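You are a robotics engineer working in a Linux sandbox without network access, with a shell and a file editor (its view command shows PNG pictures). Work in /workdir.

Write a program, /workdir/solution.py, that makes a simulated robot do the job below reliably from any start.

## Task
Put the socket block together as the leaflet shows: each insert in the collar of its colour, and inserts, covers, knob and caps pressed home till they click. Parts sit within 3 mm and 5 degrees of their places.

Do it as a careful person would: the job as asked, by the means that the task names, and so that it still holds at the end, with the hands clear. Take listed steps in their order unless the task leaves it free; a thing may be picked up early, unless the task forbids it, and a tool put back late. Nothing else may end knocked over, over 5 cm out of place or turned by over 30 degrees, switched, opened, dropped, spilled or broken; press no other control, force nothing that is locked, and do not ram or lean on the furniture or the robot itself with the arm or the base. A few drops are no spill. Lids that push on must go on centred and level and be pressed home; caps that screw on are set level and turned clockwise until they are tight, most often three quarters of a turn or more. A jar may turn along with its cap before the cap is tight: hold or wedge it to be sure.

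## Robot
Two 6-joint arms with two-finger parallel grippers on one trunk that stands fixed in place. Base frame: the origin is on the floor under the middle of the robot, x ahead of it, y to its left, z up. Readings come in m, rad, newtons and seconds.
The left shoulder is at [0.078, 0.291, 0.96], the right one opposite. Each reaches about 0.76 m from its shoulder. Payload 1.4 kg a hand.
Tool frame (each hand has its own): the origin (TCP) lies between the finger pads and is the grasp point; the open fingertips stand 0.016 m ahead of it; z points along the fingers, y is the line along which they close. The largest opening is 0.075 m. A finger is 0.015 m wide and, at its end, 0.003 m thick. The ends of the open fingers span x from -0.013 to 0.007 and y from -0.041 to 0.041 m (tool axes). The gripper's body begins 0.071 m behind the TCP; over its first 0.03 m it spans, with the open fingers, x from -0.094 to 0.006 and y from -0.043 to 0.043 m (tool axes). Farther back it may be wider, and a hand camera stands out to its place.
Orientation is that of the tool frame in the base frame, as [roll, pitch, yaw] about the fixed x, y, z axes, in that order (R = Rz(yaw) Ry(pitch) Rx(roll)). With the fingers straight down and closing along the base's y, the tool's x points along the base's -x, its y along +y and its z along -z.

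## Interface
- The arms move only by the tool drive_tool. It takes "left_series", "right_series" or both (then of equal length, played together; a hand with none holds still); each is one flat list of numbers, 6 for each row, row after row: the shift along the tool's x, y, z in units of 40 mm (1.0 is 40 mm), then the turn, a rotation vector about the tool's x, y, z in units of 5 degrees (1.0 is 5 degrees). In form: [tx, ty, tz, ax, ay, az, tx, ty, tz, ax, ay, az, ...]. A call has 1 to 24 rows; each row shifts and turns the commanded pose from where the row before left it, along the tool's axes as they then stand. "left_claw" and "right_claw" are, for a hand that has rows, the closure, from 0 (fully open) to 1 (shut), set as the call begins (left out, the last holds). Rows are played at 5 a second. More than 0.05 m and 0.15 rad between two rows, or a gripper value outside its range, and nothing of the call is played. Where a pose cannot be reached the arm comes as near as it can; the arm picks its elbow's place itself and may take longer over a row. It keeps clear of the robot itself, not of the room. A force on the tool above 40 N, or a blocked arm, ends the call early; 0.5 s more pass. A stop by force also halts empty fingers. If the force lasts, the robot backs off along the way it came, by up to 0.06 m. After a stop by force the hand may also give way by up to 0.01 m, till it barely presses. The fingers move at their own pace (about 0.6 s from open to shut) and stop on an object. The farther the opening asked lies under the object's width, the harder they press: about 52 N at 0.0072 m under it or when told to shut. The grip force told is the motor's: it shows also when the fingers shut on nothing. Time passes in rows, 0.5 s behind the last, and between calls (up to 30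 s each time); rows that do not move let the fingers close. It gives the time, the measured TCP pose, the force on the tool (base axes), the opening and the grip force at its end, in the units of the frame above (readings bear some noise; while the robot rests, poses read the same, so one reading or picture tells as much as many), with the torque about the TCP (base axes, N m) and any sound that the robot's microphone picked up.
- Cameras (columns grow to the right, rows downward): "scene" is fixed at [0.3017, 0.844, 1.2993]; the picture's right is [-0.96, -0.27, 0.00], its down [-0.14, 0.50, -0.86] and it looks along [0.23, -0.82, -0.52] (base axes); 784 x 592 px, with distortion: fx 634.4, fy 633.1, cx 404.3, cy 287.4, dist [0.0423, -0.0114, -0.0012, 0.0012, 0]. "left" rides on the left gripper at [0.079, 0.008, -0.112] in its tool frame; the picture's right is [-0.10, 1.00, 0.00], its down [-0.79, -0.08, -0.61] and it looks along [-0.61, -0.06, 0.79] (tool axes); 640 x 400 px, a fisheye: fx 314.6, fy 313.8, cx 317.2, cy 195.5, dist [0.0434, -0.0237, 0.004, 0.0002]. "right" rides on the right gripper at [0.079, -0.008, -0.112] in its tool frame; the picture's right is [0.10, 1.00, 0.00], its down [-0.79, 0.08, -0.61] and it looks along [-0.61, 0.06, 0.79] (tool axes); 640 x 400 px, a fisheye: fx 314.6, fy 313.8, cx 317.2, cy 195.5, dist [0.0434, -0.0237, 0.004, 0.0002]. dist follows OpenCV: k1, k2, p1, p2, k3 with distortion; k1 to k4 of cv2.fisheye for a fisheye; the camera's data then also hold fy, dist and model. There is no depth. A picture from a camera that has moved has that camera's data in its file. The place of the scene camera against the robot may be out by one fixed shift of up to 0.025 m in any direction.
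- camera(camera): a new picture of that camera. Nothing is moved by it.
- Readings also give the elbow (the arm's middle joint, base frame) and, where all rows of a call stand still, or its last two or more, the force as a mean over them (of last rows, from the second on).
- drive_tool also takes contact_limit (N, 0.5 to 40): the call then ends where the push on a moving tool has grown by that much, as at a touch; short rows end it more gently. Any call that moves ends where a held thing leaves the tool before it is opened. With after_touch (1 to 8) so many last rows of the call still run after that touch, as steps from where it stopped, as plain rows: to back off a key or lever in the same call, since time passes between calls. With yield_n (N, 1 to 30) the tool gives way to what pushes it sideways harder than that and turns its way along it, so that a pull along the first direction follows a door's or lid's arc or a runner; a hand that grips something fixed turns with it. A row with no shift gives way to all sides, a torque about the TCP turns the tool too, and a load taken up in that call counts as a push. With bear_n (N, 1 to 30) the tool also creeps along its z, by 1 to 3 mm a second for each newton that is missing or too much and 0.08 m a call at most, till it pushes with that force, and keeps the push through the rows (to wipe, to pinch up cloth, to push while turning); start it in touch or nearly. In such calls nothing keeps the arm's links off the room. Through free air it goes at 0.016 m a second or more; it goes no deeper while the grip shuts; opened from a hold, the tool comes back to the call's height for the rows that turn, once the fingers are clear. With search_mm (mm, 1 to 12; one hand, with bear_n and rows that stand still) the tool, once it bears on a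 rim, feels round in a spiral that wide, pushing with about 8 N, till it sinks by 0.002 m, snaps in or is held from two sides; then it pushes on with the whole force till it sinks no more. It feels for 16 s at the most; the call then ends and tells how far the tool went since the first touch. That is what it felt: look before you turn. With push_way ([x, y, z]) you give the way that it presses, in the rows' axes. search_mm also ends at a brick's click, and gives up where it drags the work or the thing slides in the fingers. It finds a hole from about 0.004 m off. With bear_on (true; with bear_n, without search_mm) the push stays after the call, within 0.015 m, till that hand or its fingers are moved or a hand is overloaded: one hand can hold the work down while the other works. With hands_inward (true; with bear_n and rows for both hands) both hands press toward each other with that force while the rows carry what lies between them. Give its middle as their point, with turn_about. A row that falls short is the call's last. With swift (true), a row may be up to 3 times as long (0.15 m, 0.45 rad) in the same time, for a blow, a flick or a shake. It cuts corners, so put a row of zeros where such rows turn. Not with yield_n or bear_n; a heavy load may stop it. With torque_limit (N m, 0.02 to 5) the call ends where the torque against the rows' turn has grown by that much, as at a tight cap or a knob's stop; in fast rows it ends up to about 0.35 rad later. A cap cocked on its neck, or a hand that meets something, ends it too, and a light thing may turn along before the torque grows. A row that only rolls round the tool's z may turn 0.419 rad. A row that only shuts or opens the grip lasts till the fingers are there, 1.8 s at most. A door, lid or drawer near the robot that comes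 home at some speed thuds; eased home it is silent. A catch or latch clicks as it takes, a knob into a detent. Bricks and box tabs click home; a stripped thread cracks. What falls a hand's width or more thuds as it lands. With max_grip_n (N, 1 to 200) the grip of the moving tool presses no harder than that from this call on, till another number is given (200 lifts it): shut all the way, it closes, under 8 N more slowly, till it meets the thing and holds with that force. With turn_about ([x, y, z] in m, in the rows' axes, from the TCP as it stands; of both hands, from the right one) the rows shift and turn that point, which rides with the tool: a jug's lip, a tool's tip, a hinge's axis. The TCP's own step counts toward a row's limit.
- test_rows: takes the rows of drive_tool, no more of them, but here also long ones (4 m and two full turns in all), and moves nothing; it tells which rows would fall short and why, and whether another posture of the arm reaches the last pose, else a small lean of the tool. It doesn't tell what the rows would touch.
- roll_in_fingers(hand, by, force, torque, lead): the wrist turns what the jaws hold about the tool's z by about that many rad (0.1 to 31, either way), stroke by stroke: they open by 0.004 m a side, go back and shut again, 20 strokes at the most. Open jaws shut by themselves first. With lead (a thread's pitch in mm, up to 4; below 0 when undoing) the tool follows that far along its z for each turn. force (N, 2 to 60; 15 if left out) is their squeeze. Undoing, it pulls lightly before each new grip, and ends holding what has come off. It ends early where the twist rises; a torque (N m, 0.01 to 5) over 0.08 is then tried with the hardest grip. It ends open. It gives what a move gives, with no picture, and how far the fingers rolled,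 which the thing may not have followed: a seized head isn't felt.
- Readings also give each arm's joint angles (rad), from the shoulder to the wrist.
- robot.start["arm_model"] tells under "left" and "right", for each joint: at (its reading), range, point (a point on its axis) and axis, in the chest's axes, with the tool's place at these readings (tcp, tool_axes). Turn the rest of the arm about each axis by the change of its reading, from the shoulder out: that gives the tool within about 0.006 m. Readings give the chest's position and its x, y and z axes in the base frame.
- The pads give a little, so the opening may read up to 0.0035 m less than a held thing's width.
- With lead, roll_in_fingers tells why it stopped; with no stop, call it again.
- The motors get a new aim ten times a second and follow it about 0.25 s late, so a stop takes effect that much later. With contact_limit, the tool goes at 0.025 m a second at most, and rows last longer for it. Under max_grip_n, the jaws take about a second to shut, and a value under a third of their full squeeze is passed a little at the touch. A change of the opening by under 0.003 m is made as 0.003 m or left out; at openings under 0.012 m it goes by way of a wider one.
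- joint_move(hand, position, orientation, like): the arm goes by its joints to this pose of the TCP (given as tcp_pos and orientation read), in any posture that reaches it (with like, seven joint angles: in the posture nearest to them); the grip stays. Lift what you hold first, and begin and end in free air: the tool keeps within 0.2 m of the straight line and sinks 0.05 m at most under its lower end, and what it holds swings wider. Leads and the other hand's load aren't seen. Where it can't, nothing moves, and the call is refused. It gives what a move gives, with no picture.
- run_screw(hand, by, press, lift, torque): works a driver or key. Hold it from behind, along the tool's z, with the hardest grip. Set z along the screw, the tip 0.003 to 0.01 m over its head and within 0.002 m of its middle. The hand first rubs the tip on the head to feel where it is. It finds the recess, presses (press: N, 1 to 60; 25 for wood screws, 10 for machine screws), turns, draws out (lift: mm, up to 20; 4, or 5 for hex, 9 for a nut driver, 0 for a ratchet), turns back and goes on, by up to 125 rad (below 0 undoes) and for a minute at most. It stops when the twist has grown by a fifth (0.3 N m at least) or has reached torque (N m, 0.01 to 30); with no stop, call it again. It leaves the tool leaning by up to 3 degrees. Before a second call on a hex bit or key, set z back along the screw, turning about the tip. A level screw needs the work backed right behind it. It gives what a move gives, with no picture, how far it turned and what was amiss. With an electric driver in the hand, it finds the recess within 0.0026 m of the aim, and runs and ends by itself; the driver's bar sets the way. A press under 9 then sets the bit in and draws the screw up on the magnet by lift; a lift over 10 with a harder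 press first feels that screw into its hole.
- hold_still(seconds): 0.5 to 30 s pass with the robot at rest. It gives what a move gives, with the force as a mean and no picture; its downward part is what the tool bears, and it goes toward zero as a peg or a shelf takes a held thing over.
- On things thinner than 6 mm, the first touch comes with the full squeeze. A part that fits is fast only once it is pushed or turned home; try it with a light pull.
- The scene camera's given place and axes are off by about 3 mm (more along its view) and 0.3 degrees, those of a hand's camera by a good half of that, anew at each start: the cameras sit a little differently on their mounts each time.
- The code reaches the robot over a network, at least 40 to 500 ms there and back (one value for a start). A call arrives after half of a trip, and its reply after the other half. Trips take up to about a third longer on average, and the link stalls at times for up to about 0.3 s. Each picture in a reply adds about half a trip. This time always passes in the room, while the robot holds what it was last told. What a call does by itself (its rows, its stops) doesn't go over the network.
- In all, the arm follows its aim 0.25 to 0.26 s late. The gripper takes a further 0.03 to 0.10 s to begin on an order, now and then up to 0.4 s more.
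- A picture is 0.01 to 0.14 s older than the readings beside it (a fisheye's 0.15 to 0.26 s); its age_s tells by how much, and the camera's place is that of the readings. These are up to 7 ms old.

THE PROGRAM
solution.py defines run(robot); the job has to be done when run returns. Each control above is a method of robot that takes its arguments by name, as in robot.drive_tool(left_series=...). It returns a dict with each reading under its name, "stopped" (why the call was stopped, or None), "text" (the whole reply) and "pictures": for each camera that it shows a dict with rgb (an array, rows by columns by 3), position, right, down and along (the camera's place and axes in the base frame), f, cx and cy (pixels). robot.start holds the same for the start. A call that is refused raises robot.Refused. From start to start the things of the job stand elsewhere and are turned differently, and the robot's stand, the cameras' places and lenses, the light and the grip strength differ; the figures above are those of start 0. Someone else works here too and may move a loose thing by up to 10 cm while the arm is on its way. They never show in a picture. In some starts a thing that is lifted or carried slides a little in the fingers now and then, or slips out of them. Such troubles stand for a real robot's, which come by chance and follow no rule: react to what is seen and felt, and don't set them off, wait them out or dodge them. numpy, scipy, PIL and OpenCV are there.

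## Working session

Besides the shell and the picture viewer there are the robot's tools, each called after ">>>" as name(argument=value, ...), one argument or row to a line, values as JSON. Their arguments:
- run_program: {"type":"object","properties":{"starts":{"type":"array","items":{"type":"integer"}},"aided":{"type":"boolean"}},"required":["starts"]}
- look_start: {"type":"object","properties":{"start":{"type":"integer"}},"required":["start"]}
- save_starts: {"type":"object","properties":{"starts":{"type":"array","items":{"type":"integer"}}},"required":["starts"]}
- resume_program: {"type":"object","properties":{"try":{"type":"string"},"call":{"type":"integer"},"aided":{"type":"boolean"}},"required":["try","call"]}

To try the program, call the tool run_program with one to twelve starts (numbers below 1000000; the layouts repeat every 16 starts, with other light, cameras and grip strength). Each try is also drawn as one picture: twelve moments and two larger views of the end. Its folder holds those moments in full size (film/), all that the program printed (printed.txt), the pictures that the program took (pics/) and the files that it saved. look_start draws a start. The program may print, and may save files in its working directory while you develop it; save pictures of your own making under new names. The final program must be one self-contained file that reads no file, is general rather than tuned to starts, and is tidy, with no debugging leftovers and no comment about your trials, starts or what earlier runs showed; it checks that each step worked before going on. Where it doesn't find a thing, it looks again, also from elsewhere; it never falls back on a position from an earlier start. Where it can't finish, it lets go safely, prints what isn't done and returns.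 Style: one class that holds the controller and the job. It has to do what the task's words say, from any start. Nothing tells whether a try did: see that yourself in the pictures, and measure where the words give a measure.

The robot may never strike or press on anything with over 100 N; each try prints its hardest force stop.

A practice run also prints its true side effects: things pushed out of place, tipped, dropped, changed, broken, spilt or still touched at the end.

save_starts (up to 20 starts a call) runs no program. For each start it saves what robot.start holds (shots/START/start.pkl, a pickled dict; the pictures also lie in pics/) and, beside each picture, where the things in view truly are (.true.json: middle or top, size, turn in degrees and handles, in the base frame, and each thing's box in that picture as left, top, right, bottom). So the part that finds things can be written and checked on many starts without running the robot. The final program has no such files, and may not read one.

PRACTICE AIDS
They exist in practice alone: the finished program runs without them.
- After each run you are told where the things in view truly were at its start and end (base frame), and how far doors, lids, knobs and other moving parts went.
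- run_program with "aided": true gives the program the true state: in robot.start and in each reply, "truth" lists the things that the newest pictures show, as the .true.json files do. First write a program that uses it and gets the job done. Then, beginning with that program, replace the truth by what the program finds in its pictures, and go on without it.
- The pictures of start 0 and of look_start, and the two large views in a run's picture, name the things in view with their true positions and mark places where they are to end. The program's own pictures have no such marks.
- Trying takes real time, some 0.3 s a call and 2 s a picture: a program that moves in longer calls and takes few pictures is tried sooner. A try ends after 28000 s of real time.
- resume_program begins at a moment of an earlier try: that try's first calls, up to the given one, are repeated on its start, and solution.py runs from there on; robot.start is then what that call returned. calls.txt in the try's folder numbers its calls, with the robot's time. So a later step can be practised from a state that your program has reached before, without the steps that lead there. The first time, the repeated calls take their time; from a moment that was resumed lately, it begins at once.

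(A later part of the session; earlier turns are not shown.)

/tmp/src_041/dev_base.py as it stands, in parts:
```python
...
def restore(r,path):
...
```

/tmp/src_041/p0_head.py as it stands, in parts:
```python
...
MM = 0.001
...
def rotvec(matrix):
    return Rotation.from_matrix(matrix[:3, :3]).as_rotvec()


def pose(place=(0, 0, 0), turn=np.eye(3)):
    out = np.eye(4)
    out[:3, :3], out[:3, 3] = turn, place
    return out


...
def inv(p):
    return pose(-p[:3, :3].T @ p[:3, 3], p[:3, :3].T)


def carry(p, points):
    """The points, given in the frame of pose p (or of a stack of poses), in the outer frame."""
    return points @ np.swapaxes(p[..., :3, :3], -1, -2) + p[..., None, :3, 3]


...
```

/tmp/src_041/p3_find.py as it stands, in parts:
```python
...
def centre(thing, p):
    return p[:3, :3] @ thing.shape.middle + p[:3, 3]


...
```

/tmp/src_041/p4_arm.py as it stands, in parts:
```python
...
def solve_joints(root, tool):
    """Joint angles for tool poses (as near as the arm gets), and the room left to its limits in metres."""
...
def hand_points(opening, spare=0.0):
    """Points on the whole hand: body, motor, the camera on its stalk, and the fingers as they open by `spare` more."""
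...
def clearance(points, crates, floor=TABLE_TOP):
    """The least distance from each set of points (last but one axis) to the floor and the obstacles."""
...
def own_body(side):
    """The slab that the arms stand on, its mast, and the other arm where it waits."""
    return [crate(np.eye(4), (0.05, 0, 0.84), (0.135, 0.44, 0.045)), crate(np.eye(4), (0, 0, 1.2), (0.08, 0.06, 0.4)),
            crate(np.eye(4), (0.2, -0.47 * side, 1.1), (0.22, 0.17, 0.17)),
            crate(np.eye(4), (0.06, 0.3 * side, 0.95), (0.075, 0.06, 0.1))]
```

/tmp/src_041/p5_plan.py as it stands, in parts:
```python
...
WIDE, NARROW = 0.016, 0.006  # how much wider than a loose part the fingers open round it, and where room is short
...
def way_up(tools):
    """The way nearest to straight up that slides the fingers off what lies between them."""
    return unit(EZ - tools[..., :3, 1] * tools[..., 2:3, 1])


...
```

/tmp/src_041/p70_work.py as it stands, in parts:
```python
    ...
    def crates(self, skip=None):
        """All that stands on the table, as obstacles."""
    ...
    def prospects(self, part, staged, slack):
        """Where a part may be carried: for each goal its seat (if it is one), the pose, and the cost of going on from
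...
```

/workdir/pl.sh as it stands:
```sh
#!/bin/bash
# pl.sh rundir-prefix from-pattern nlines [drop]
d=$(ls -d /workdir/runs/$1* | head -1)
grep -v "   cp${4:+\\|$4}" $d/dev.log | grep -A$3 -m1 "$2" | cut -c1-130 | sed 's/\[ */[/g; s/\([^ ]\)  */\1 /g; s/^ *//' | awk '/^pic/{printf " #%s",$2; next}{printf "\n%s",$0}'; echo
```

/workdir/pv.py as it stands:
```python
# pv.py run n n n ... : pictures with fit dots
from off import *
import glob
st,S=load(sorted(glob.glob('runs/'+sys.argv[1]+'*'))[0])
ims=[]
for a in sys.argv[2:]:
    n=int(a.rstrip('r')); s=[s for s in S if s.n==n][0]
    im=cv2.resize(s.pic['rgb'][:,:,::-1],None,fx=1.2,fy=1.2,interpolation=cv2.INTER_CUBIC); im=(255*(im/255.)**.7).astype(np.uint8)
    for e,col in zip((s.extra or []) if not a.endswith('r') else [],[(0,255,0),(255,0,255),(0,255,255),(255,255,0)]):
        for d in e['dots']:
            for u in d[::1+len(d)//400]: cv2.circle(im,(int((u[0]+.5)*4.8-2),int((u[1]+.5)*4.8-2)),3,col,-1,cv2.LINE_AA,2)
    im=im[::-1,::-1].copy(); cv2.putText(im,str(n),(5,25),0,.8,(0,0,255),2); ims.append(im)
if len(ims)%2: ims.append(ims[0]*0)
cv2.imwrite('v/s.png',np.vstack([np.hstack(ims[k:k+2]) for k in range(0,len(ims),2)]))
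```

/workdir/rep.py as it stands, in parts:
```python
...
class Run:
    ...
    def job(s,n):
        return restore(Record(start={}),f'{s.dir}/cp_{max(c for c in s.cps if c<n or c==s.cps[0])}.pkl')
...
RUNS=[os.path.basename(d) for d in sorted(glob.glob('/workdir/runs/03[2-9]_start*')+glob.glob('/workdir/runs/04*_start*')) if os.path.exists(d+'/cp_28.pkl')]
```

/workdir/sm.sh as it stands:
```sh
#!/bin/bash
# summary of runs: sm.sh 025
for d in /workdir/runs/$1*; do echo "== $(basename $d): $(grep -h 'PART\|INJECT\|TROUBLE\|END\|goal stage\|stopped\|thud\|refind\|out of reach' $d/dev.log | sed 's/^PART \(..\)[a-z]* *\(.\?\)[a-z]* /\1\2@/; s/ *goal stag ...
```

>>> run_program(
  starts=[84,85,86,87,88,89,90,91,92,93,94,95],
  aided=true,
)

```text
start 84: the program ran to its end; ended at 966 s after 453 calls; force stops 0; side effects: none; picture: runs/042_start84/film.png
truly, at the start (base frame, m): wall box middle [0.484, 0.095, 0.777], turned -90.0 degrees; cover frame middle [0.422, 0.318, 0.765], turned 0.0 degrees; switch insert middle [0.391, 0.405, 0.761], turned 64.0 degrees; socket insert middle [0.306, -0.187, 0.76], turned 164.0 degrees; timer insert middle [0.257, 0.29, 0.77], turned 12.0 degrees; switch cover middle [0.334, 0.117, 0.76], turned -117.0 degrees; socket cover middle [0.382, 0.215, 0.762], turned -115.0 degrees; timer cover middle [0.259, 0.008, 0.761], turned -70.0 degrees; timer knob middle [0.442, -0.166, 0.748], turned 118.0 degrees; blanking cap middle [0.234, -0.063, 0.751], turned 169.0 degrees; blanking cap middle [0.37, -0.026, 0.763], turned -67.0 degrees; brown parts board middle [0.41, 0.11, 0.751], turned -90.0 degrees; tart middle [0.516, 0.533, 0.754], turned 147.0 degrees
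truly, at the end (base frame, m): wall box middle [0.483, 0.095, 0.777], turned -90.0 degrees; cover frame middle [0.484, 0.095, 0.802], turned -90.0 degrees; switch cover middle [0.484, 0.166, 0.814], turned -90.0 degrees; socket cover middle [0.483, 0.095, 0.817], turned -90.0 degrees; timer cover middle [0.483, 0.024, 0.818], turned -90.0 degrees; timer knob middle [0.483, 0.024, 0.829], turned 75.0 degrees; blanking cap middle [0.483, -0.034, 0.8], turned 55.0 degrees; blanking cap middle [0.483, 0.224, 0.801], turned 171.0 degrees; tart middle [0.516, 0.533, 0.754], turned 147.0 degrees; tart middle [0.516, 0.616, 0.754], turned 90.0 degrees; tart middle [0.6, 0.532, 0.754], turned -99.0 degrees; baking tray middle [0.6, 0.574, 0.744], turned 90.0 degrees; tart middle [0.6, 0.615, 0.754], turned -156.0 degrees; brown parts board middle [0.41, 0.11, 0.751], turned -90.0 degrees; pizza box left front ear middle [0.481, 0.764, 0.741], turned to -0.0 degrees (shut 90.0, open 0.0)
truly, parts that move: pizza box left front ear turns from 90 (shut) to 0 (open) degrees: -0 at the start, -0 to -0 on the way, -0 at the end

start 85: the program ran to its end; ended at 683 s after 256 calls; force stops 0; side effects: none; picture: runs/042_start85/film.png
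truly, at the start (base frame, m): wall box middle [0.518, 0.13, 0.777], turned -84.0 degrees; cover frame middle [0.434, 0.346, 0.765], turned 6.0 degrees; switch insert middle [0.419, 0.141, 0.773], turned -127.0 degrees; socket insert middle [0.437, 0.052, 0.773], turned -84.0 degrees; timer insert middle [0.426, -0.173, 0.761], turned 38.0 degrees; switch cover middle [0.355, -0.141, 0.756], turned -61.0 degrees; socket cover middle [0.324, 0.215, 0.762], turned -108.0 degrees; timer cover middle [0.315, -0.034, 0.763], turned -121.0 degrees; timer knob middle [0.402, -0.038, 0.76], turned 96.0 degrees; blanking cap middle [0.597, -0.074, 0.763], turned -86.0 degrees; blanking cap middle [0.524, -0.191, 0.751], turned 4.0 degrees; brown parts board middle [0.443, 0.138, 0.751], turned -84.0 degrees
truly, at the end (base frame, m): wall box middle [0.518, 0.131, 0.777], turned -84.0 degrees; cover frame middle [0.518, 0.131, 0.802], turned -84.0 degrees; switch insert middle [0.511, 0.201, 0.792], turned 96.0 degrees; timer insert middle [0.525, 0.06, 0.793], turned 96.0 degrees; switch cover middle [0.647, 0.231, 0.748], turned -84.0 degrees; socket cover middle [0.518, 0.13, 0.817], turned -84.0 degrees; timer cover middle [0.314, -0.034, 0.763], turned -120.0 degrees; timer knob middle [0.401, -0.038, 0.76], turned 96.0 degrees; blanking cap middle [0.597, -0.074, 0.763], turned -86.0 degrees; blanking cap middle [0.524, -0.191, 0.751], turned 4.0 degrees; tart middle [0.566, 0.533, 0.754], turned 147.0 degrees; tart middle [0.566, 0.616, 0.754], turned 90.0 degrees; brown parts board middle [0.443, 0.138, 0.751], turned -84.0 degrees; tart middle [0.65, 0.532, 0.754], turned -99.0 degrees
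Stopped, as no grip takes it to its place. Not put on: switch cover, timer cover, knob, cap, cap

start 86: the program ran to its end; ended at 858 s after 472 calls; force stops 0; side effects: none; picture: runs/042_start86/film.png
truly, at the start (base frame, m): wall box middle [0.538, 0.011, 0.777], turned -85.0 degrees; cover frame middle [0.456, 0.227, 0.765], turned 5.0 degrees; switch insert middle [0.425, 0.119, 0.773], turned -79.0 degrees; socket insert middle [0.41, -0.215, 0.773], turned -111.0 degrees; timer insert middle [0.54, -0.323, 0.761], turned -170.0 degrees; switch cover middle [0.351, 0.022, 0.76], turned -85.0 degrees; socket cover middle [0.325, 0.121, 0.762], turned 7.0 degrees; timer cover middle [0.345, -0.076, 0.764], turned -18.0 degrees; timer knob middle [0.336, -0.248, 0.755], turned -74.0 degrees; blanking cap middle [0.453, -0.009, 0.763], turned 76.0 degrees; blanking cap middle [0.412, -0.345, 0.751], turned -76.0 degrees; brown parts board middle [0.463, 0.019, 0.751], turned -85.0 degrees
truly, at the end (base frame, m): wall box middle [0.538, 0.011, 0.777], turned -85.0 degrees; cover frame middle [0.538, 0.01, 0.802], turned 95.0 degrees; switch cover middle [0.531, 0.082, 0.814], turned -85.0 degrees; socket cover middle [0.538, 0.01, 0.817], turned 95.0 degrees; timer cover middle [0.544, -0.06, 0.818], turned -85.0 degrees; timer knob middle [0.544, -0.06, 0.829], turned 173.0 degrees; blanking cap middle [0.55, -0.118, 0.801], turned 141.0 degrees; blanking cap middle [0.526, 0.139, 0.801], turned 1.0 degrees; baking tray middle [0.65, 0.424, 0.744], turned 90.0 degrees
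truly, parts that move: pizza box left front ear turns from 90 (shut) to 0 (open) degrees: -0 at the start, -0 to -0 on the way, -0 at the end

start 87: the program ran to its end; ended at 636 s after 292 calls; force stops 0; side effects: none; picture: runs/042_start87/film.png
truly, at the start (base frame, m): wall box middle [0.525, 0.043, 0.777], turned -94.0 degrees; cover frame middle [0.48, 0.27, 0.765], turned -4.0 degrees; switch insert middle [0.444, 0.15, 0.773], turned -94.0 degrees; socket insert middle [0.456, -0.216, 0.767], turned 55.0 degrees; timer insert middle [0.341, -0.127, 0.773], turned 92.0 degrees; switch cover middle [0.354, 0.072, 0.76], turned -94.0 degrees; socket cover middle [0.312, 0.215, 0.76], turned -31.0 degrees; timer cover middle [0.33, -0.031, 0.764], turned -165.0 degrees; timer knob middle [0.328, -0.197, 0.748], turned -120.0 degrees; blanking cap middle [0.437, -0.032, 0.763], turned -4.0 degrees; blanking cap middle [0.396, -0.081, 0.763], turned 22.0 degrees; brown parts board middle [0.452, 0.064, 0.751], turned -94.0 degrees
truly, at the end (base frame, m): wall box middle [0.524, 0.043, 0.777], turned -94.0 degrees; cover frame middle [0.612, 0.054, 0.755], turned -95.0 degrees; switch insert middle [0.53, 0.114, 0.793], turned -94.0 degrees; socket insert middle [0.524, 0.043, 0.793], turned 86.0 degrees; timer insert middle [0.519, -0.028, 0.793], turned -94.0 degrees; switch cover middle [0.354, 0.072, 0.76], turned -94.0 degrees; socket cover middle [0.312, 0.216, 0.76], turned -31.0 degrees; timer cover middle [0.33, -0.031, 0.764], turned -165.0 degrees; timer knob middle [0.328, -0.197, 0.748], turned -120.0 degrees; blanking cap middle [0.437, -0.032, 0.763], turned -4.0 degrees; blanking cap middle [0.396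, -0.081, 0.763], turned 22.0 degrees; tart middle [0.516, 0.483, 0.754], turned 147.0 degrees; tart middle [0.516, 0.566, 0.754], turned 90.0 degrees; tart middle [0.6, 0.482, 0.754], turned -99.0 degrees; pizza box left front ear middle [0.481, 0.714, 0.741], turned to -0.0 degrees (shut 90.0, open 0.0); baking tray middle [0.6, 0.524, 0.744], turned 90.0 degrees
truly, parts that move: pizza box left front ear turns from 90 (shut) to 0 (open) degrees: -0 at the start, -0 to -0 on the way, -0 at the end
Stopped, as it was not where it had been. Not put on: frame, socket cover, switch cover, timer cover, knob, cap, cap

start 88: the program ran to its end; ended at 1242 s after 452 calls; force stops 0; side effects: none; picture: runs/042_start88/film.png
truly, at the start (base frame, m): wall box middle [0.572, -0.034, 0.777], turned -86.0 degrees; cover frame middle [0.496, 0.184, 0.765], turned 4.0 degrees; switch insert middle [0.462, 0.096, 0.773], turned -63.0 degrees; socket insert middle [0.582, -0.286, 0.768], turned 94.0 degrees; timer insert middle [0.426, -0.165, 0.773], turned -54.0 degrees; switch cover middle [0.445, -0.035, 0.76], turned 16.0 degrees; socket cover middle [0.394, 0.06, 0.762], turned -86.0 degrees; timer cover middle [0.421, -0.315, 0.758], turned -159.0 degrees; timer knob middle [0.368, -0.041, 0.76], turned 140.0 degrees; blanking cap middle [0.522, -0.324, 0.751], turned 39.0 degrees; brown parts board middle [0.497, -0.024, 0.751], turned -86.0 degrees
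truly, at the end (base frame, m): wall box middle [0.572, -0.034, 0.777], turned -86.0 degrees; cover frame middle [0.571, -0.034, 0.802], turned 94.0 degrees; switch insert middle [0.567, 0.037, 0.792], turned -87.0 degrees; timer insert middle [0.576, -0.105, 0.793], turned -87.0 degrees; switch cover middle [0.591, 0.024, 0.819], turned 94.0 degrees; socket cover middle [0.572, -0.034, 0.817], turned 94.0 degrees; timer cover middle [0.421, -0.316, 0.758], turned -160.0 degrees; timer knob middle [0.368, -0.041, 0.76], turned 140.0 degrees; blanking cap middle [0.632, -0.229, 0.763], turned 90.0 degrees; blanking cap middle [0.522, -0.324, 0.751], turned 39.0 degrees; tart middle [0.616, 0.383, 0.754], turned 147.0 degrees
truly, parts that move: pizza box left front ear turns from 90 (shut) to 0 (open) degrees: -0 at the start, -0 to -0 on the way, -0 at the end
Stopped, as no grip takes it to its place. Not put on: switch cover, timer cover, knob, cap, cap

start 89: the program ran to its end; ended at 1183 s after 488 calls; force stops 0; side effects: none; picture: runs/042_start89/film.png
truly, at the start (base frame, m): wall box middle [0.587, 0.112, 0.777], turned -91.0 degrees; cover frame middle [0.53, 0.336, 0.765], turned -1.0 degrees; switch insert middle [0.374, 0.025, 0.773], turned 114.0 degrees; socket insert middle [0.457, 0.09, 0.773], turned 121.0 degrees; timer insert middle [0.395, -0.227, 0.761], turned 12.0 degrees; switch cover middle [0.385, 0.119, 0.76], turned -97.0 degrees; socket cover middle [0.426, 0.245, 0.762], turned -118.0 degrees; timer cover middle [0.545, -0.232, 0.752], turned 156.0 degrees; timer knob middle [0.374, -0.068, 0.76], turned 17.0 degrees; blanking cap middle [0.616, -0.141, 0.751], turned -40.0 degrees; blanking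 cap middle [0.453, -0.237, 0.751], turned -78.0 degrees; brown parts board middle [0.513, 0.129, 0.751], turned -91.0 degrees
truly, at the end (base frame, m): wall box middle [0.587, 0.112, 0.777], turned -92.0 degrees; cover frame middle [0.587, 0.112, 0.802], turned -92.0 degrees; timer insert middle [0.585, 0.041, 0.793], turned 88.0 degrees; switch cover middle [0.589, 0.183, 0.814], turned 88.0 degrees; socket cover middle [0.587, 0.112, 0.817], turned -92.0 degrees; timer cover middle [0.605, 0.055, 0.824], turned -91.0 degrees; timer knob middle [0.374, -0.068, 0.76], turned 17.0 degrees; blanking cap middle [0.616, -0.141, 0.751], turned -40.0 degrees; blanking cap middle [0.453, -0.237, 0.751], turned -78.0 degrees; tart middle [0.616, 0.483, 0.754], turned 147.0 degrees; tart middle [0.616, 0.566, 0.754], turned 90.0 degrees
Stopped, as no grip takes it to its place. Not put on: timer cover, knob, cap, cap

start 90: the program ran to its end; ended at 1005 s after 530 calls; force stops 0; side effects: none; picture: runs/042_start90/film.png
truly, at the start (base frame, m): wall box middle [0.571, 0.039, 0.777], turned -83.0 degrees; cover frame middle [0.482, 0.253, 0.765], turned 7.0 degrees; switch insert middle [0.391, -0.095, 0.773], turned 177.0 degrees; socket insert middle [0.496, -0.084, 0.773], turned 4.0 degrees; timer insert middle [0.481, 0.043, 0.773], turned -83.0 degrees; switch cover middle [0.398, 0.032, 0.76], turned -83.0 degrees; socket cover middle [0.387, 0.122, 0.762], turned -83.0 degrees; timer cover middle [0.391, -0.171, 0.764], turned -41.0 degrees; timer knob middle [0.492, -0.308, 0.748], turned 18.0 degrees; blanking cap middle [0.644, -0.172, 0.763], turned 28.0 degrees; blanking cap middle [0.391, -0.026, 0.763], turned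 82.0 degrees; brown parts board middle [0.496, 0.045, 0.751], turned -83.0 degrees
truly, at the end (base frame, m): wall box middle [0.571, 0.039, 0.777], turned -83.0 degrees; cover frame middle [0.571, 0.039, 0.802], turned 97.0 degrees; switch cover middle [0.562, 0.11, 0.814], turned -83.0 degrees; socket cover middle [0.571, 0.039, 0.817], turned -83.0 degrees; timer cover middle [0.579, -0.031, 0.818], turned -83.0 degrees; timer knob middle [0.579, -0.031, 0.829], turned 109.0 degrees; blanking cap middle [0.587, -0.089, 0.8], turned 56.0 degrees; blanking cap middle [0.555, 0.167, 0.801], turned -32.0 degrees; tart middle [0.616, 0.433, 0.754], turned 147.0 degrees; tart middle [0.616, 0.516, 0.754], turned 90.0 degrees; pizza box left front ear middle [0.581, 0.664, 0.741], turned to -0.0 degrees (shut 90.0, open 0.0)
truly, parts that move: pizza box left front ear turns from 90 (shut) to 0 (open) degrees: -0 at the start, -0 to -0 on the way, -0 at the end

start 91: the program ran to its end; ended at 1147 s after 573 calls; force stops 0; side effects: none; picture: runs/042_start91/film.png
truly, at the start (base frame, m): wall box middle [0.608, -0.078, 0.775], turned -87.0 degrees; cover frame middle [0.481, 0.23, 0.765], turned 0.0 degrees; switch insert middle [0.454, 0.107, 0.773], turned -90.0 degrees; socket insert middle [0.535, 0.13, 0.773], turned -37.0 degrees; timer insert middle [0.477, -0.129, 0.773], turned 30.0 degrees; switch cover middle [0.317, 0.03, 0.757], turned 99.0 degrees; socket cover middle [0.369, 0.138, 0.762], turned 170.0 degrees; timer cover middle [0.438, 0.013, 0.764], turned 89.0 degrees; timer knob middle [0.379, -0.283, 0.748], turned 26.0 degrees; blanking cap middle [0.478, -0.286, 0.751], turned 2.0 degrees;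 blanking cap middle [0.54, -0.286, 0.751], turned -96.0 degrees; tart middle [0.566, 0.433, 0.754], turned 147.0 degrees; tart middle [0.566, 0.516, 0.754], turned 90.0 degrees; pizza box left front ear middle [0.531, 0.664, 0.741], turned to -0.0 degrees (shut 90.0, open 0.0); tart middle [0.65, 0.433, 0.754], turned -99.0 degrees; tart middle [0.65, 0.516, 0.754], turned -156.0 degrees
truly, at the end (base frame, m): wall box middle [0.607, -0.078, 0.775], turned -87.0 degrees; cover frame middle [0.61, -0.078, 0.8], turned 93.0 degrees; switch cover middle [0.608, -0.007, 0.812], turned 93.0 degrees; socket cover middle [0.611, -0.078, 0.814], turned 93.0 degrees; timer cover middle [0.615, -0.149, 0.815], turned 92.0 degrees; blanking cap middle [0.478, -0.286, 0.751], turned 2.0 degrees; blanking cap middle [0.54, -0.286, 0.751], turned -96.0 degrees; tart middle [0.566, 0.433, 0.754], turned 147.0 degrees; tart middle [0.566, 0.516, 0.754], turned 90.0 degrees; pizza box left front ear middle [0.531, 0.664, 0.741], turned to -0.0 degrees (shut 90.0, open 0.0); tart middle [0.65, 0.433, 0.754], turned -99.0 degrees; baking tray middle [0.65, 0.474, 0.744], turned 90.0 degrees
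truly, parts that move: pizza box left front ear turns from 90 (shut) to 0 (open) degrees: -0 at the start, -0 to -0 on the way, -0 at the end
Stopped, as it is nowhere to be seen. Not put on: knob, cap, cap

start 92: the program ran to its end; ended at 955 s after 433 calls; force stops 0; side effects: none; picture: runs/042_start92/film.png
truly, at the start (base frame, m): wall box middle [0.477, -0.039, 0.777], turned -90.0 degrees; cover frame middle [0.415, 0.184, 0.765], turned 0.0 degrees; switch insert middle [0.389, 0.049, 0.773], turned -90.0 degrees; socket insert middle [0.378, -0.329, 0.761], turned -56.0 degrees; timer insert middle [0.369, -0.026, 0.773], turned -21.0 degrees; switch cover middle [0.281, -0.022, 0.76], turned 26.0 degrees; socket cover middle [0.251, 0.065, 0.759], turned 104.0 degrees; timer cover middle [0.512, -0.287, 0.761], turned -71.0 degrees; timer knob middle [0.284, -0.262, 0.76], turned -142.0 degrees; blanking cap middle [0.335, -0.211, 0.763], turned -72.0 degrees; blanking cap middle [0.272, -0.215, 0.763], turned -105.0 degrees; brown parts board middle [0.403, -0.024, 0.751], turned -90.0 degrees
truly, at the end (base frame, m): wall box middle [0.477, -0.039, 0.777], turned -90.0 degrees; cover frame middle [0.477, -0.039, 0.802], turned 90.0 degrees; timer insert middle [0.477, -0.11, 0.793], turned 90.0 degrees; switch cover middle [0.477, 0.032, 0.814], turned 90.0 degrees; socket cover middle [0.477, -0.039, 0.817], turned 90.0 degrees; timer cover middle [0.477, -0.11, 0.818], turned 89.0 degrees; timer knob middle [0.284, -0.262, 0.76], turned -142.0 degrees; blanking cap middle [0.334, -0.211, 0.763], turned -72.0 degrees; blanking cap middle [0.271, -0.215, 0.763], turned -105.0 degrees; tart middle [0.516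, 0.466, 0.754], turned 90.0 degrees; tart middle [0.516, 0.383, 0.754], turned 147.0 degrees; tart middle [0.6, 0.465, 0.754], turned -156.0 degrees; tart middle [0.6, 0.382, 0.754], turned -99.0 degrees; baking tray middle [0.6, 0.424, 0.744], turned 90.0 degrees; pizza box inner wall middle [0.6, 0.565, 0.741], turned to 0.0 degrees (shut 90.0, open 0.0); pizza box wall top middle [0.6, 0.59, 0.741], turned to 0.0 degrees (shut 90.0, open 0.0)
truly, parts that move: pizza box left front ear turns from 90 (shut) to 0 (open) degrees: -0 at the start, -0 to -0 on the way, -0 at the end; pizza box inner wall turns from 90 (shut) to 0 (open) degrees: 0 at the start, 0 to 0 on the way, 0 at the end; pizza box wall top turns from 90 (shut) to 0 (open) degrees: 0 at the start, 0 to 0 on the way, 0 at the end
solution.py:1521: RuntimeWarning: invalid value encountered in arccos
  log('   arm', arm.name, 'width', width, 'lean', round(np.degrees(np.arccos(-(part.pose @ take)[2, 2]))), 'fitting', fitting)  #D
Stopped, as cannot convert float NaN to integer. Not put on: knob, cap, cap

start 93: the program ran to its end; ended at 395 s after 201 calls; force stops 0; side effects: none; picture: runs/042_start93/film.png
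truly, at the start (base frame, m): wall box middle [0.527, -0.027, 0.777], turned -91.0 degrees; cover frame middle [0.468, 0.197, 0.765], turned -1.0 degrees; switch insert middle [0.439, 0.075, 0.773], turned -91.0 degrees; socket insert middle [0.428, -0.043, 0.773], turned -114.0 degrees; timer insert middle [0.296, -0.106, 0.769], turned 2.0 degrees; switch cover middle [0.324, -0.017, 0.76], turned -95.0 degrees; socket cover middle [0.356, 0.081, 0.762], turned -91.0 degrees; timer cover middle [0.547, -0.249, 0.764], turned -67.0 degrees; timer knob middle [0.321, -0.204, 0.76], turned -171.0 degrees; blanking cap middle [0.332, -0.3, 0.752], turned 96.0 degrees; blanking cap middle [0.417, -0.343, 0.751], turned 38.0 degrees; brown parts board middle [0.453, -0.01, 0.751], turned -91.0 degrees
truly, at the end (base frame, m): wall box middle [0.527, -0.027, 0.777], turned -91.0 degrees; cover frame middle [0.519, -0.007, 0.818], turned 90.0 degrees; switch insert middle [0.528, 0.044, 0.793], turned -91.0 degrees; socket insert middle [0.527, -0.027, 0.793], turned -90.0 degrees; timer insert middle [0.526, -0.098, 0.793], turned -91.0 degrees; switch cover middle [0.324, -0.017, 0.76], turned -95.0 degrees; socket cover middle [0.356, 0.081, 0.762], turned -91.0 degrees; timer cover middle [0.546, -0.249, 0.764], turned -67.0 degrees; timer knob middle [0.321, -0.205, 0.76], turned -171.0 degrees; blanking cap middle [0.332, -0.3, 0.752], turned 96.0 degrees; blanking cap middle [0.417, -0.343, 0.751], turned 38.0 degrees; tart middle [0.516, 0.466, 0.754], turned 90.0 degrees; tart middle [0.516, 0.383, 0.754], turned 147.0 degrees; pizza box left front ear middle [0.481, 0.614, 0.741], turned to -0.0 degrees (shut 90.0, open 0.0); tart middle [0.6, 0.465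, 0.754], turned -156.0 degrees; tart middle [0.6, 0.382, 0.754], turned -99.0 degrees
truly, parts that move: pizza box left front ear turns from 90 (shut) to 0 (open) degrees: -0 at the start, -0 to -0 on the way, -0 at the end
Stopped, as the box was not where it had been. Not put on: frame, socket cover, switch cover, timer cover, knob, cap, cap

start 94: the program ran to its end; ended at 379 s after 216 calls; force stops 0; side effects: none; picture: runs/042_start94/film.png
truly, at the start (base frame, m): wall box middle [0.566, 0.128, 0.777], turned -97.0 degrees; cover frame middle [0.532, 0.357, 0.765], turned -7.0 degrees; switch insert middle [0.49, 0.239, 0.773], turned -97.0 degrees; socket insert middle [0.598, -0.08, 0.773], turned 40.0 degrees; timer insert middle [0.369, 0.07, 0.773], turned -151.0 degrees; switch cover middle [0.357, 0.173, 0.76], turned -177.0 degrees; socket cover middle [0.378, 0.271, 0.762], turned -89.0 degrees; timer cover middle [0.446, -0.003, 0.764], turned -30.0 degrees; timer knob middle [0.393, -0.072, 0.76], turned 45.0 degrees; blanking cap middle [0.46, -0.111, 0.751], turned -67.0 degrees; blanking cap middle [0.45, 0.127, 0.763], turned 152.0 degrees; brown parts board middle [0.494, 0.153, 0.751], turned -97.0 degrees; tart middle [0.566, 0.483, 0.754], turned 147.0 degrees
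truly, at the end (base frame, m): wall box middle [0.565, 0.128, 0.777], turned -97.0 degrees; cover frame middle [0.572, 0.122, 0.806], turned -97.0 degrees; switch insert middle [0.574, 0.199, 0.793], turned -97.0 degrees; socket insert middle [0.565, 0.128, 0.793], turned 83.0 degrees; timer insert middle [0.556, 0.058, 0.793], turned -97.0 degrees; switch cover middle [0.357, 0.173, 0.76], turned -177.0 degrees; socket cover middle [0.378, 0.271, 0.762], turned -89.0 degrees; timer cover middle [0.446, -0.003, 0.764], turned -30.0 degrees; timer knob middle [0.393, -0.072, 0.76], turned 45.0 degrees; blanking cap middle [0.46, -0.111, 0.751], turned -67.0 degrees; blanking cap middle [0.45, 0.127, 0.763], turned 152.0 degrees; tart middle [0.566, 0.483, 0.754], turned 147.0 degrees; tart middle [0.566, 0.566, 0.754], turned 90.0 degrees; brown parts board middle [0.494, 0.153, 0.751], turned -97.0 degrees; tart middle [0.65, 0.482, 0.754], turned -99.0 degrees; baking tray middle [0.65, 0.524, 0.744], turned 90.0 degrees
truly, parts that move: pizza box left front ear turns from 90 (shut) to 0 (open) degrees: -0 at the start, -0 to -0 on the way, -0 at the end
Stopped, as no grip takes it to its place. Not put on: frame, socket cover, switch cover, timer cover, knob, cap, cap

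start 95: the program ran to its end; ended at 192 s after 113 calls; force stops 0; side effects: none; picture: runs/042_start95/film.png
truly, at the start (base frame, m): wall box middle [0.584, 0.095, 0.777], turned -90.0 degrees; cover frame middle [0.522, 0.318, 0.765], turned 0.0 degrees; switch insert middle [0.483, -0.058, 0.773], turned 14.0 degrees; socket insert middle [0.447, -0.173, 0.761], turned -37.0 degrees; timer insert middle [0.495, 0.11, 0.773], turned -90.0 degrees; switch cover middle [0.361, 0.165, 0.758], turned 165.0 degrees; socket cover middle [0.507, 0.412, 0.75], turned -17.0 degrees; timer cover middle [0.446, 0.021, 0.764], turned -20.0 degrees; timer knob middle [0.319, -0.138, 0.748], turned -68.0 degrees; blanking cap middle [0.425, -0.043, 0.763], turned 0.0 degrees; blanking cap middle [0.686, -0.135, 0.751], turned 17.0 degrees; brown parts board middle [0.51, 0.11, 0.751], turned -90.0 degrees
truly, at the end (base frame, m): wall box middle [0.584, 0.095, 0.777], turned -90.0 degrees; cover frame middle [0.522, 0.318, 0.765], turned 0.0 degrees; switch insert middle [0.483, -0.058, 0.773], turned 14.0 degrees; socket insert middle [0.447, -0.173, 0.761], turned -37.0 degrees; timer insert middle [0.495, 0.11, 0.773], turned -90.0 degrees; switch cover middle [0.361, 0.165, 0.758], turned 165.0 degrees; socket cover middle [0.507, 0.412, 0.75], turned -17.0 degrees; timer cover middle [0.446, 0.021, 0.764], turned -20.0 degrees; timer knob middle [0.319, -0.138, 0.748], turned -68.0 degrees; blanking cap middle [0.425, -0.043, 0.763], turned 0.0 degrees; blanking cap middle [0.686, -0.135, 0.751], turned 17.0 degrees; tart middle [0.616, 0.533, 0.754], turned 147.0 degrees; tart middle [0.616, 0.616, 0.754], turned 90.0 degrees
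Stopped, as it was not where it had been. Not put on: socket insert, switch insert, timer insert, frame, socket cover, switch cover, timer cover, knob, cap, cap
```

```bash
cd /workdir && cp /tmp/final_041.py solution.py; ./sm.sh 042 | sed 's/!it slipped out of the fingers/slip/g; s/!no grip takes it to its place/!NG/g; s/!it was not where it had been/!NW/g; s/!the box was not where it had been/!BOX/g; s/Not put on.*//'; ./pl.sh 042_start95 "PART" 40 'land\|XX'
```

```text
== 042_start84: soi@28 swi@67 tii@107 fr@143 soc@167 swc@203 <drop> slip 218 tic@255 stage !it would not go in 308 kn@332 ca@365 ca@399 stage END [] 453 966.0  
== 042_start85: soi@28 swi@65 tii@101 fr@143 soc@167 swc@204 <drop> slip 219 !NG 233 !NG 235 !NG 237 !NG 239 !NG 241 !NG 243 !NG 245 !NG 247 !NG 249 !NG 251 !NG 253 !NG 255 END ['switch cover', 'timer cover', 'kno  Stopped, as no grip takes it to its place. 
== 042_start86: soi@28 swi@65 tii@103 fr@140 soc@165 swc@199 <drop> slip 215 tic@249 !it would not go in 286 stage kn@328 ca@360 !NW 364 <drop> slip 388 stage ca@439 END [] 472 858.1  
== 042_start87: soi@28 swi@65 <drop> slip 81 tii@122 <drop> slip 138 fr@190 <drop> slip 205 !NW 225 !NW 231 !NW 237 !NW 243 !NW 249 !NW 255 !NW 261 !NW 267 !NW 273 !NW 279 !NW 285 !NW 291 END ['frame', 'socket cover', 'switch co  Stopped, as it was not where it had been. 
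== 042_start88: soi@28 <drop> slip 43 swi@121 tii@159 172 ['the held thing left the tool; the  slip 175 stage fr@245 soc@271 <drop> slip 287 stage MEND socket cover 4 1 swc@400 <drop> slip 419 !NG 429 !NG 431 !NG 433 !NG 435 !NG 437 !NG 439 !NG 441 !NG 443 !NG 445 !NG 447 !NG 449 !NG 451 END ['switch cover', 'timer cover', 'kno  Stopped, as no grip takes it to its place. 
== 042_start89: soi@28 <drop> slip 44 swi@87 <drop> slip 102 !NW 112 !the fingers do not get round it 126 !the fingers missed it 139 stage stage tii@231 fr@279 soc@306 swc@341 <drop> slip 357    refind box 0.36 [  73.1 -111.0   -8.5    refind box 0.81 [-1.4 -1.5 -0.8] !BOX 374 !it has shifted in the fingers 376 stage tic@419 stage <drop> slip 455 !NG 464 !NG 467 !NG 469 !NG 471 !NG 473 !NG 475 !NG 477 !NG 479 !NG 481 !NG 483 !NG 485 !NG 487 END ['timer cover', 'knob', 'cap', 'cap'  Stopped, as no grip takes it to its place. 
== 042_start90: soi@28 <drop> slip 44 swi@87 tii@122 !NW 127 fr@171 soc@196 <drop> slip 212 swc@253 tic@288 !it would not go in 323 stage kn@365 <drop> slip 380 stage ca@463 ca@494 END [] 530 1004.5  
== 042_start91: soi@28 swi@65 tii@110 <drop> slip 125 fr@160 <drop> slip 177 soc@212 swc@246 stage tic@299 kn@333 <drop> 345 ['heard: thud'] slip 348 END ['knob', 'cap', 'cap'] 573 1147.1  Stopped, as it is nowhere to be seen. 
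== 042_start92: soi@28 <drop> slip 43 swi@128 tii@164 fr@201 !it would not go in 248 stage soc@278 stage swc@333 tic@371 !it would not go in 406 kn@430 END ['knob', 'cap', 'cap'] 433 955.3  solution.py:1521: RuntimeWarning: invalid value encountered in arccos
  log('   arm', arm.name, 'width', width, 'lean', round(np.degrees(np.arccos(-(part.pose @ take)[2, 2]))), 'fitting', fitting)  #D
Stopped, as cannot convert float NaN to integer. 
== 042_start93: soi@28 swi@63 tii@100 fr@136 <drop> slip 152    refind box 0.56 [ 2.2 -2.8  0.6] !BOX 156    refind box 0.56 [-0.1  0.1 -0.0] !BOX 160    refind box 0.55 [-0.1  0.0  0.1] !BOX 164    refind box 0.55 [0.1 0.0 0.1] !BOX 168    refind box 0.55 [-0.0  0.3 -0.3] !BOX 172    refind box 0.56 [-0.2  0.0  0.1] !BOX 176    refind box 0.54 [ 0.0 -0.2  0.0] !BOX 180    refind box 0.55 [-1.1  1.1 -1.2] !BOX 184    refind box 0.55 [ 1.3 -1.1  1.3] !BOX 188    refind box 0.55 [ 0.0  0.8 -0.3] !BOX 192    refind box 0.55 [-1.0  0.2 -0.5] !BOX 196    refind box 0.54 [ 1.1 -0.8  0.7] !BOX 200 END ['frame', 'socket cover', 'switch co  Stopped, as the box was not where it had been. 
== 042_start94: soi@28 stage swi@83 <drop> slip 98 tii@134 fr@170 <drop> slip 185 !NG 193 !NG 195 !NG 197 !NG 199 !NG 201 !NG 203 !NG 205 !NG 207 !NG 209 !NG 211 !NG 213 !NG 215 END ['frame', 'socket cover', 'switch co  Stopped, as no grip takes it to its place. 
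== 042_start95: soi@28 !NW 34 !NW 40 !NW 46 !NW 58 !NW 64 !NW 70 !NW 76 !NW 82 !NW 88 !NW 94 !NW 100 !NW 106 !NW 112 END ['socket insert', 'switch insert', '  Stopped, as it was not where it had been. 

PART socket insert 28 #30
inspect 0.46 [-2.3 6.6 -2.6] tilt 0 True
truth [-3.8 6.5 -2.1] tilt 0 0 yaw 0
plan socket insert 0.02 0.39 1.55 0.016 0
arm right width 0.046 lean 50 fitting True
see part 0.51 [1.1 -0.0 -0.2] 1.0
see part 0.51 [1.1 -0.0 -0.2] 1.0 #32
truth [-3.8 4.0 0.3] tilt 1 0 yaw 0
see part 0.41 [-0.9 1.6 0.5] 0.6
see part 0.41 [-0.9 1.6 0.5] 0.6 #34
TROUBLE it was not where it had been 34 #36
inspect 0.44 [-0.2 2.3 -2.6] tilt 0 True
truth [-4.0 6.3 -2.3] tilt 0 0 yaw 0
plan socket insert 0.02 0.39 1.55 0.016 0
arm right width 0.046 lean 50 fitting True
see part 0.5 [1.1 0.4 -0.3] 0.8
see part 0.5 [1.1 0.4 -0.3] 0.8 #38
truth [-4.2 4.2 0.2] tilt 1 0 yaw 0
see part 0.4 [-1.2 0.9 0.0] 0.2
see part 0.4 [-1.5 1.4 -4.2] 1.7 #40
TROUBLE it was not where it had been 40 #42
inspect 0.44 [0.2 2.0 -2.2] tilt 0 True
truth [-4.0 6.2 -2.0] tilt 0 0 yaw 0
plan socket insert 0.02 0.39 1.55 0.016 0
arm right width 0.046 lean 50 fitting True
see part 0.51 [1.2 0.2 -0.2] 1.1
see part 0.51 [1.2 0.2 -0.2] 1.1 #44
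truth [-4.0 4.1 0.3] tilt 1 0 yaw -1
see part 0.41 [-0.7 1.6 0.2] 0.3
see part 0.41 [-0.6 1.7 0.1] 0.5 #46
TROUBLE it was not where it had been 46 #48
```

```bash
cd /workdir && python3 pv.py 042_start95 32r 34r 32 34
```

```text
(no output)
```

View /workdir/v/s.png

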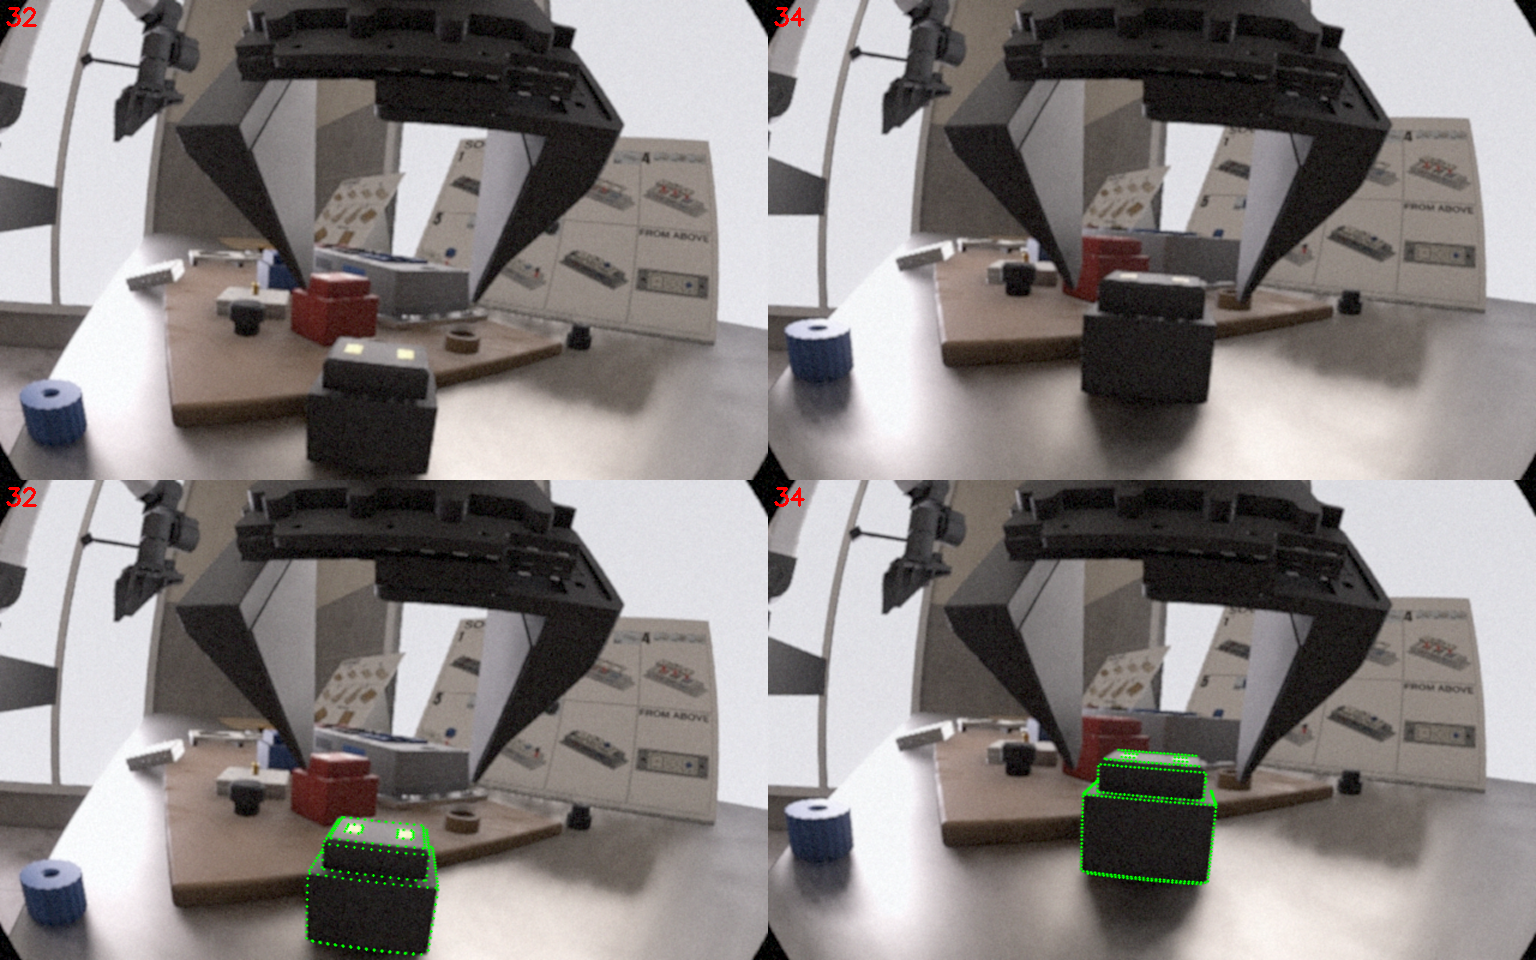

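```bash
cd /workdir && cat > t48.py <<'E'
from rep import *
for name,n in (('042_start85',234),('042_start88',430),('042_start89',465),('042_start94',194),('040_start69',351),('042_start87',226)):
    R=Run(name); J=R.job(n); part=next(p for p in J.parts if not p.done); crates=J.crates(part); G=part.grips
    rel=inv(J.box.pose@part.seats[0])@part.pose
    print(name,part.name,'rel',rel[:3,3]*1000,np.degrees(rotvec(rel)),'at',centre(part,part.pose))
    T=(part.pose@part.turns[:,None]@G.tool).reshape(-1,4,4); W=np.tile(G.width,len(part.turns)); F=np.tile(G.fitting,len(part.turns))
    ok=(np.abs(T[:,2,1])<.62)&(T[:,2,2]<-.5); T,W,F=T[ok],W[ok],F[ok]
    for arm in J.arms:
        up=T.copy(); up[:,:3,3]+=.03*way_up(T)
        room=np.minimum(solve_joints(arm.root,T)[1],solve_joints(arm.root,up)[1]); pts=hand_points(W[0],NARROW); tip=pts[:,2]>-.02
        near,far=(clearance(carry(T,pts[w]),crates+own_body(arm.side)) for w in (tip,~tip))
        worst=np.minimum(np.minimum(room-MM,near-.5*MM),far-4*MM)
        for k in np.argsort(-worst)[:2]: print('   ',arm.name,'room %.0f near %.1f far %.1f lean %.0f fit %d'%(room[k]*1e3,near[k]*1e3,far[k]*1e3,np.degrees(np.arccos(-T[k,2,2])),F[k]),'y',T[k,:3,1])
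    print('    ahead',np.min(J.prospects(part,True,4*MM)[1]))
E
python3 t48.py
cat > t49.py <<'E'
from rep import *
for name in RUNS:
    L=open(f'runs/{name}/dev.log').read().split('\n'); pn=None; last=''
    for i,l in enumerate(L):
        if l.startswith('PART'): pn=l[5:].rsplit(' ',1)[0]
        if l.startswith('TROUBLE it slipped') and not any('INJECT drop' in x for x in L[i-3:i]):
            n=int(l.split()[-1]); J=restore(Record(start={}),f'runs/{name}/cp_{n}.pkl'); part=next(p for p in J.parts if not p.done)
            prev=[x.strip()[:22] for x in L[i-9:i] if not x.strip().startswith(('pic','truth','cp','call'))][-1]
            if part.pose is not None: print(name,pn,n,np.round(centre(part,inv(J.box.pose)@part.pose)*1000),'|',prev)
E
python3 t49.py; ls -d runs/03[2-9]_* runs/04[02]* | wc -l
```

```text
042_start85 switch cover rel [-13.03 143.92 -53.22] [   0.57 -179.91    0.75] at [0.65 0.23 0.75]
    left room 13 near 1.8 far -9.0 lean 30 fit 0 y [-0.11  0.99 -0.  ]
    left room 13 near 1.8 far -9.0 lean 30 fit 0 y [-0.11  0.99 -0.  ]
    right room -91 near -6.9 far -17.7 lean 50 fit 0 y [ 0.11 -0.99  0.  ]
    right room -91 near -6.9 far -17.7 lean 50 fit 0 y [ 0.11 -0.99  0.  ]
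    ahead 0.09682203221437347
042_start88 switch cover rel [15.31 21.1   4.96] [-11.86   3.15   1.25] at [0.6  0.02 0.82]
    left room 39 near -6.9 far 2.8 lean 49 fit 0 y [-0.09  0.99  0.05]
    left room 39 near -6.9 far 2.8 lean 49 fit 0 y [-0.09  0.99  0.05]
    right room 41 near -6.9 far 2.8 lean 49 fit 0 y [-0.09  0.99  0.05]
    right room 41 near -6.9 far 2.8 lean 49 fit 0 y [-0.09  0.99  0.05]
    ahead 0.49442223366951205
042_start89 timer cover rel [-13.08  18.14   2.57] [ -7.64  13.43 178.94] at [0.61 0.05 0.82]
    left room 61 near -5.3 far 13.0 lean 43 fit 1 y [ 0.03  1.   -0.09]
    left room 61 near -5.3 far 13.0 lean 43 fit 1 y [ 0.03  1.   -0.09]
    right room -12 near -9.4 far -2.5 lean 52 fit 0 y [ 0.03  1.   -0.09]
    right room -12 near -9.4 far -2.5 lean 52 fit 0 y [ 0.03  1.   -0.09]
    ahead 0.42847647469795624
042_start94 frame rel [6.09 6.78 4.29] [ 0.19 -0.01  0.63] at [0.57 0.12 0.81]
    left room 30 near -4.6 far 29.4 lean 25 fit 1 y [0.11 0.99 0.  ]
    left room 47 near -4.6 far 29.4 lean 25 fit 1 y [0.11 0.99 0.  ]
    right room 23 near -4.7 far 29.0 lean 55 fit 1 y [0.11 0.99 0.  ]
    right room 9 near -4.7 far 29.7 lean 50 fit 1 y [0.11 0.99 0.  ]
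    ahead 0.2709303392517857
040_start69 knob rel [-45.46 153.26 -70.82] [  29.18 -107.9  -111.18] at [0.68 0.13 0.75]
    left room 13 near -4.0 far -1.2 lean 37 fit 0 y [-0.5   0.71 -0.5 ]
    left room 13 near -4.0 far -1.2 lean 37 fit 0 y [-0.5   0.71 -0.5 ]
    right room -47 near 3.4 far -16.4 lean 53 fit 0 y [-0.6  0.8 -0. ]
    right room -47 near 3.4 far -16.4 lean 53 fit 0 y [-0.6  0.8 -0. ]
    ahead 0.14035187151613007
042_start87 frame rel [-17.39  83.77 -47.38] [   0.04  -23.52 -178.44] at [0.61 0.05 0.76]
    left room 20 near 9.2 far 5.3 lean 30 fit 1 y [ 0.08  1.   -0.  ]
    left room 12 near 9.6 far 2.6 lean 35 fit 1 y [ 0.08  1.   -0.  ]
    right room 1 near 9.9 far -0.5 lean 40 fit 1 y [ 0.08  1.   -0.  ]
    right room 17 near 8.9 far -3.8 lean 45 fit 1 y [ 0.08  1.   -0.  ]
    ahead 0.27135267388353523
037_start52 timer cover 251 [-102. -132.   11.] | goal stage 1.83 [348.9
037_start57 timer cover 274 [ 107. -111.   13.] | goal seat 0.47 [591.0 
037_start57 cap 440 [ 124. -178.   11.] | see held 0.52 [ 0.1 -0
040_start61 frame 161 [-235.  -20.    3.] | closed 16.8 18.0000000
040_start61 timer cover 449 [183.  25.  10.] | INJECT slide [ 1.3  0.
040_start71 frame 224 [-200.  -76.    3.] | INJECT slide [2.1 0.0 
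042_start88 timer insert 175 [ 83. -34.  69.] | goal seat 0.18 [ 581.9
53
```

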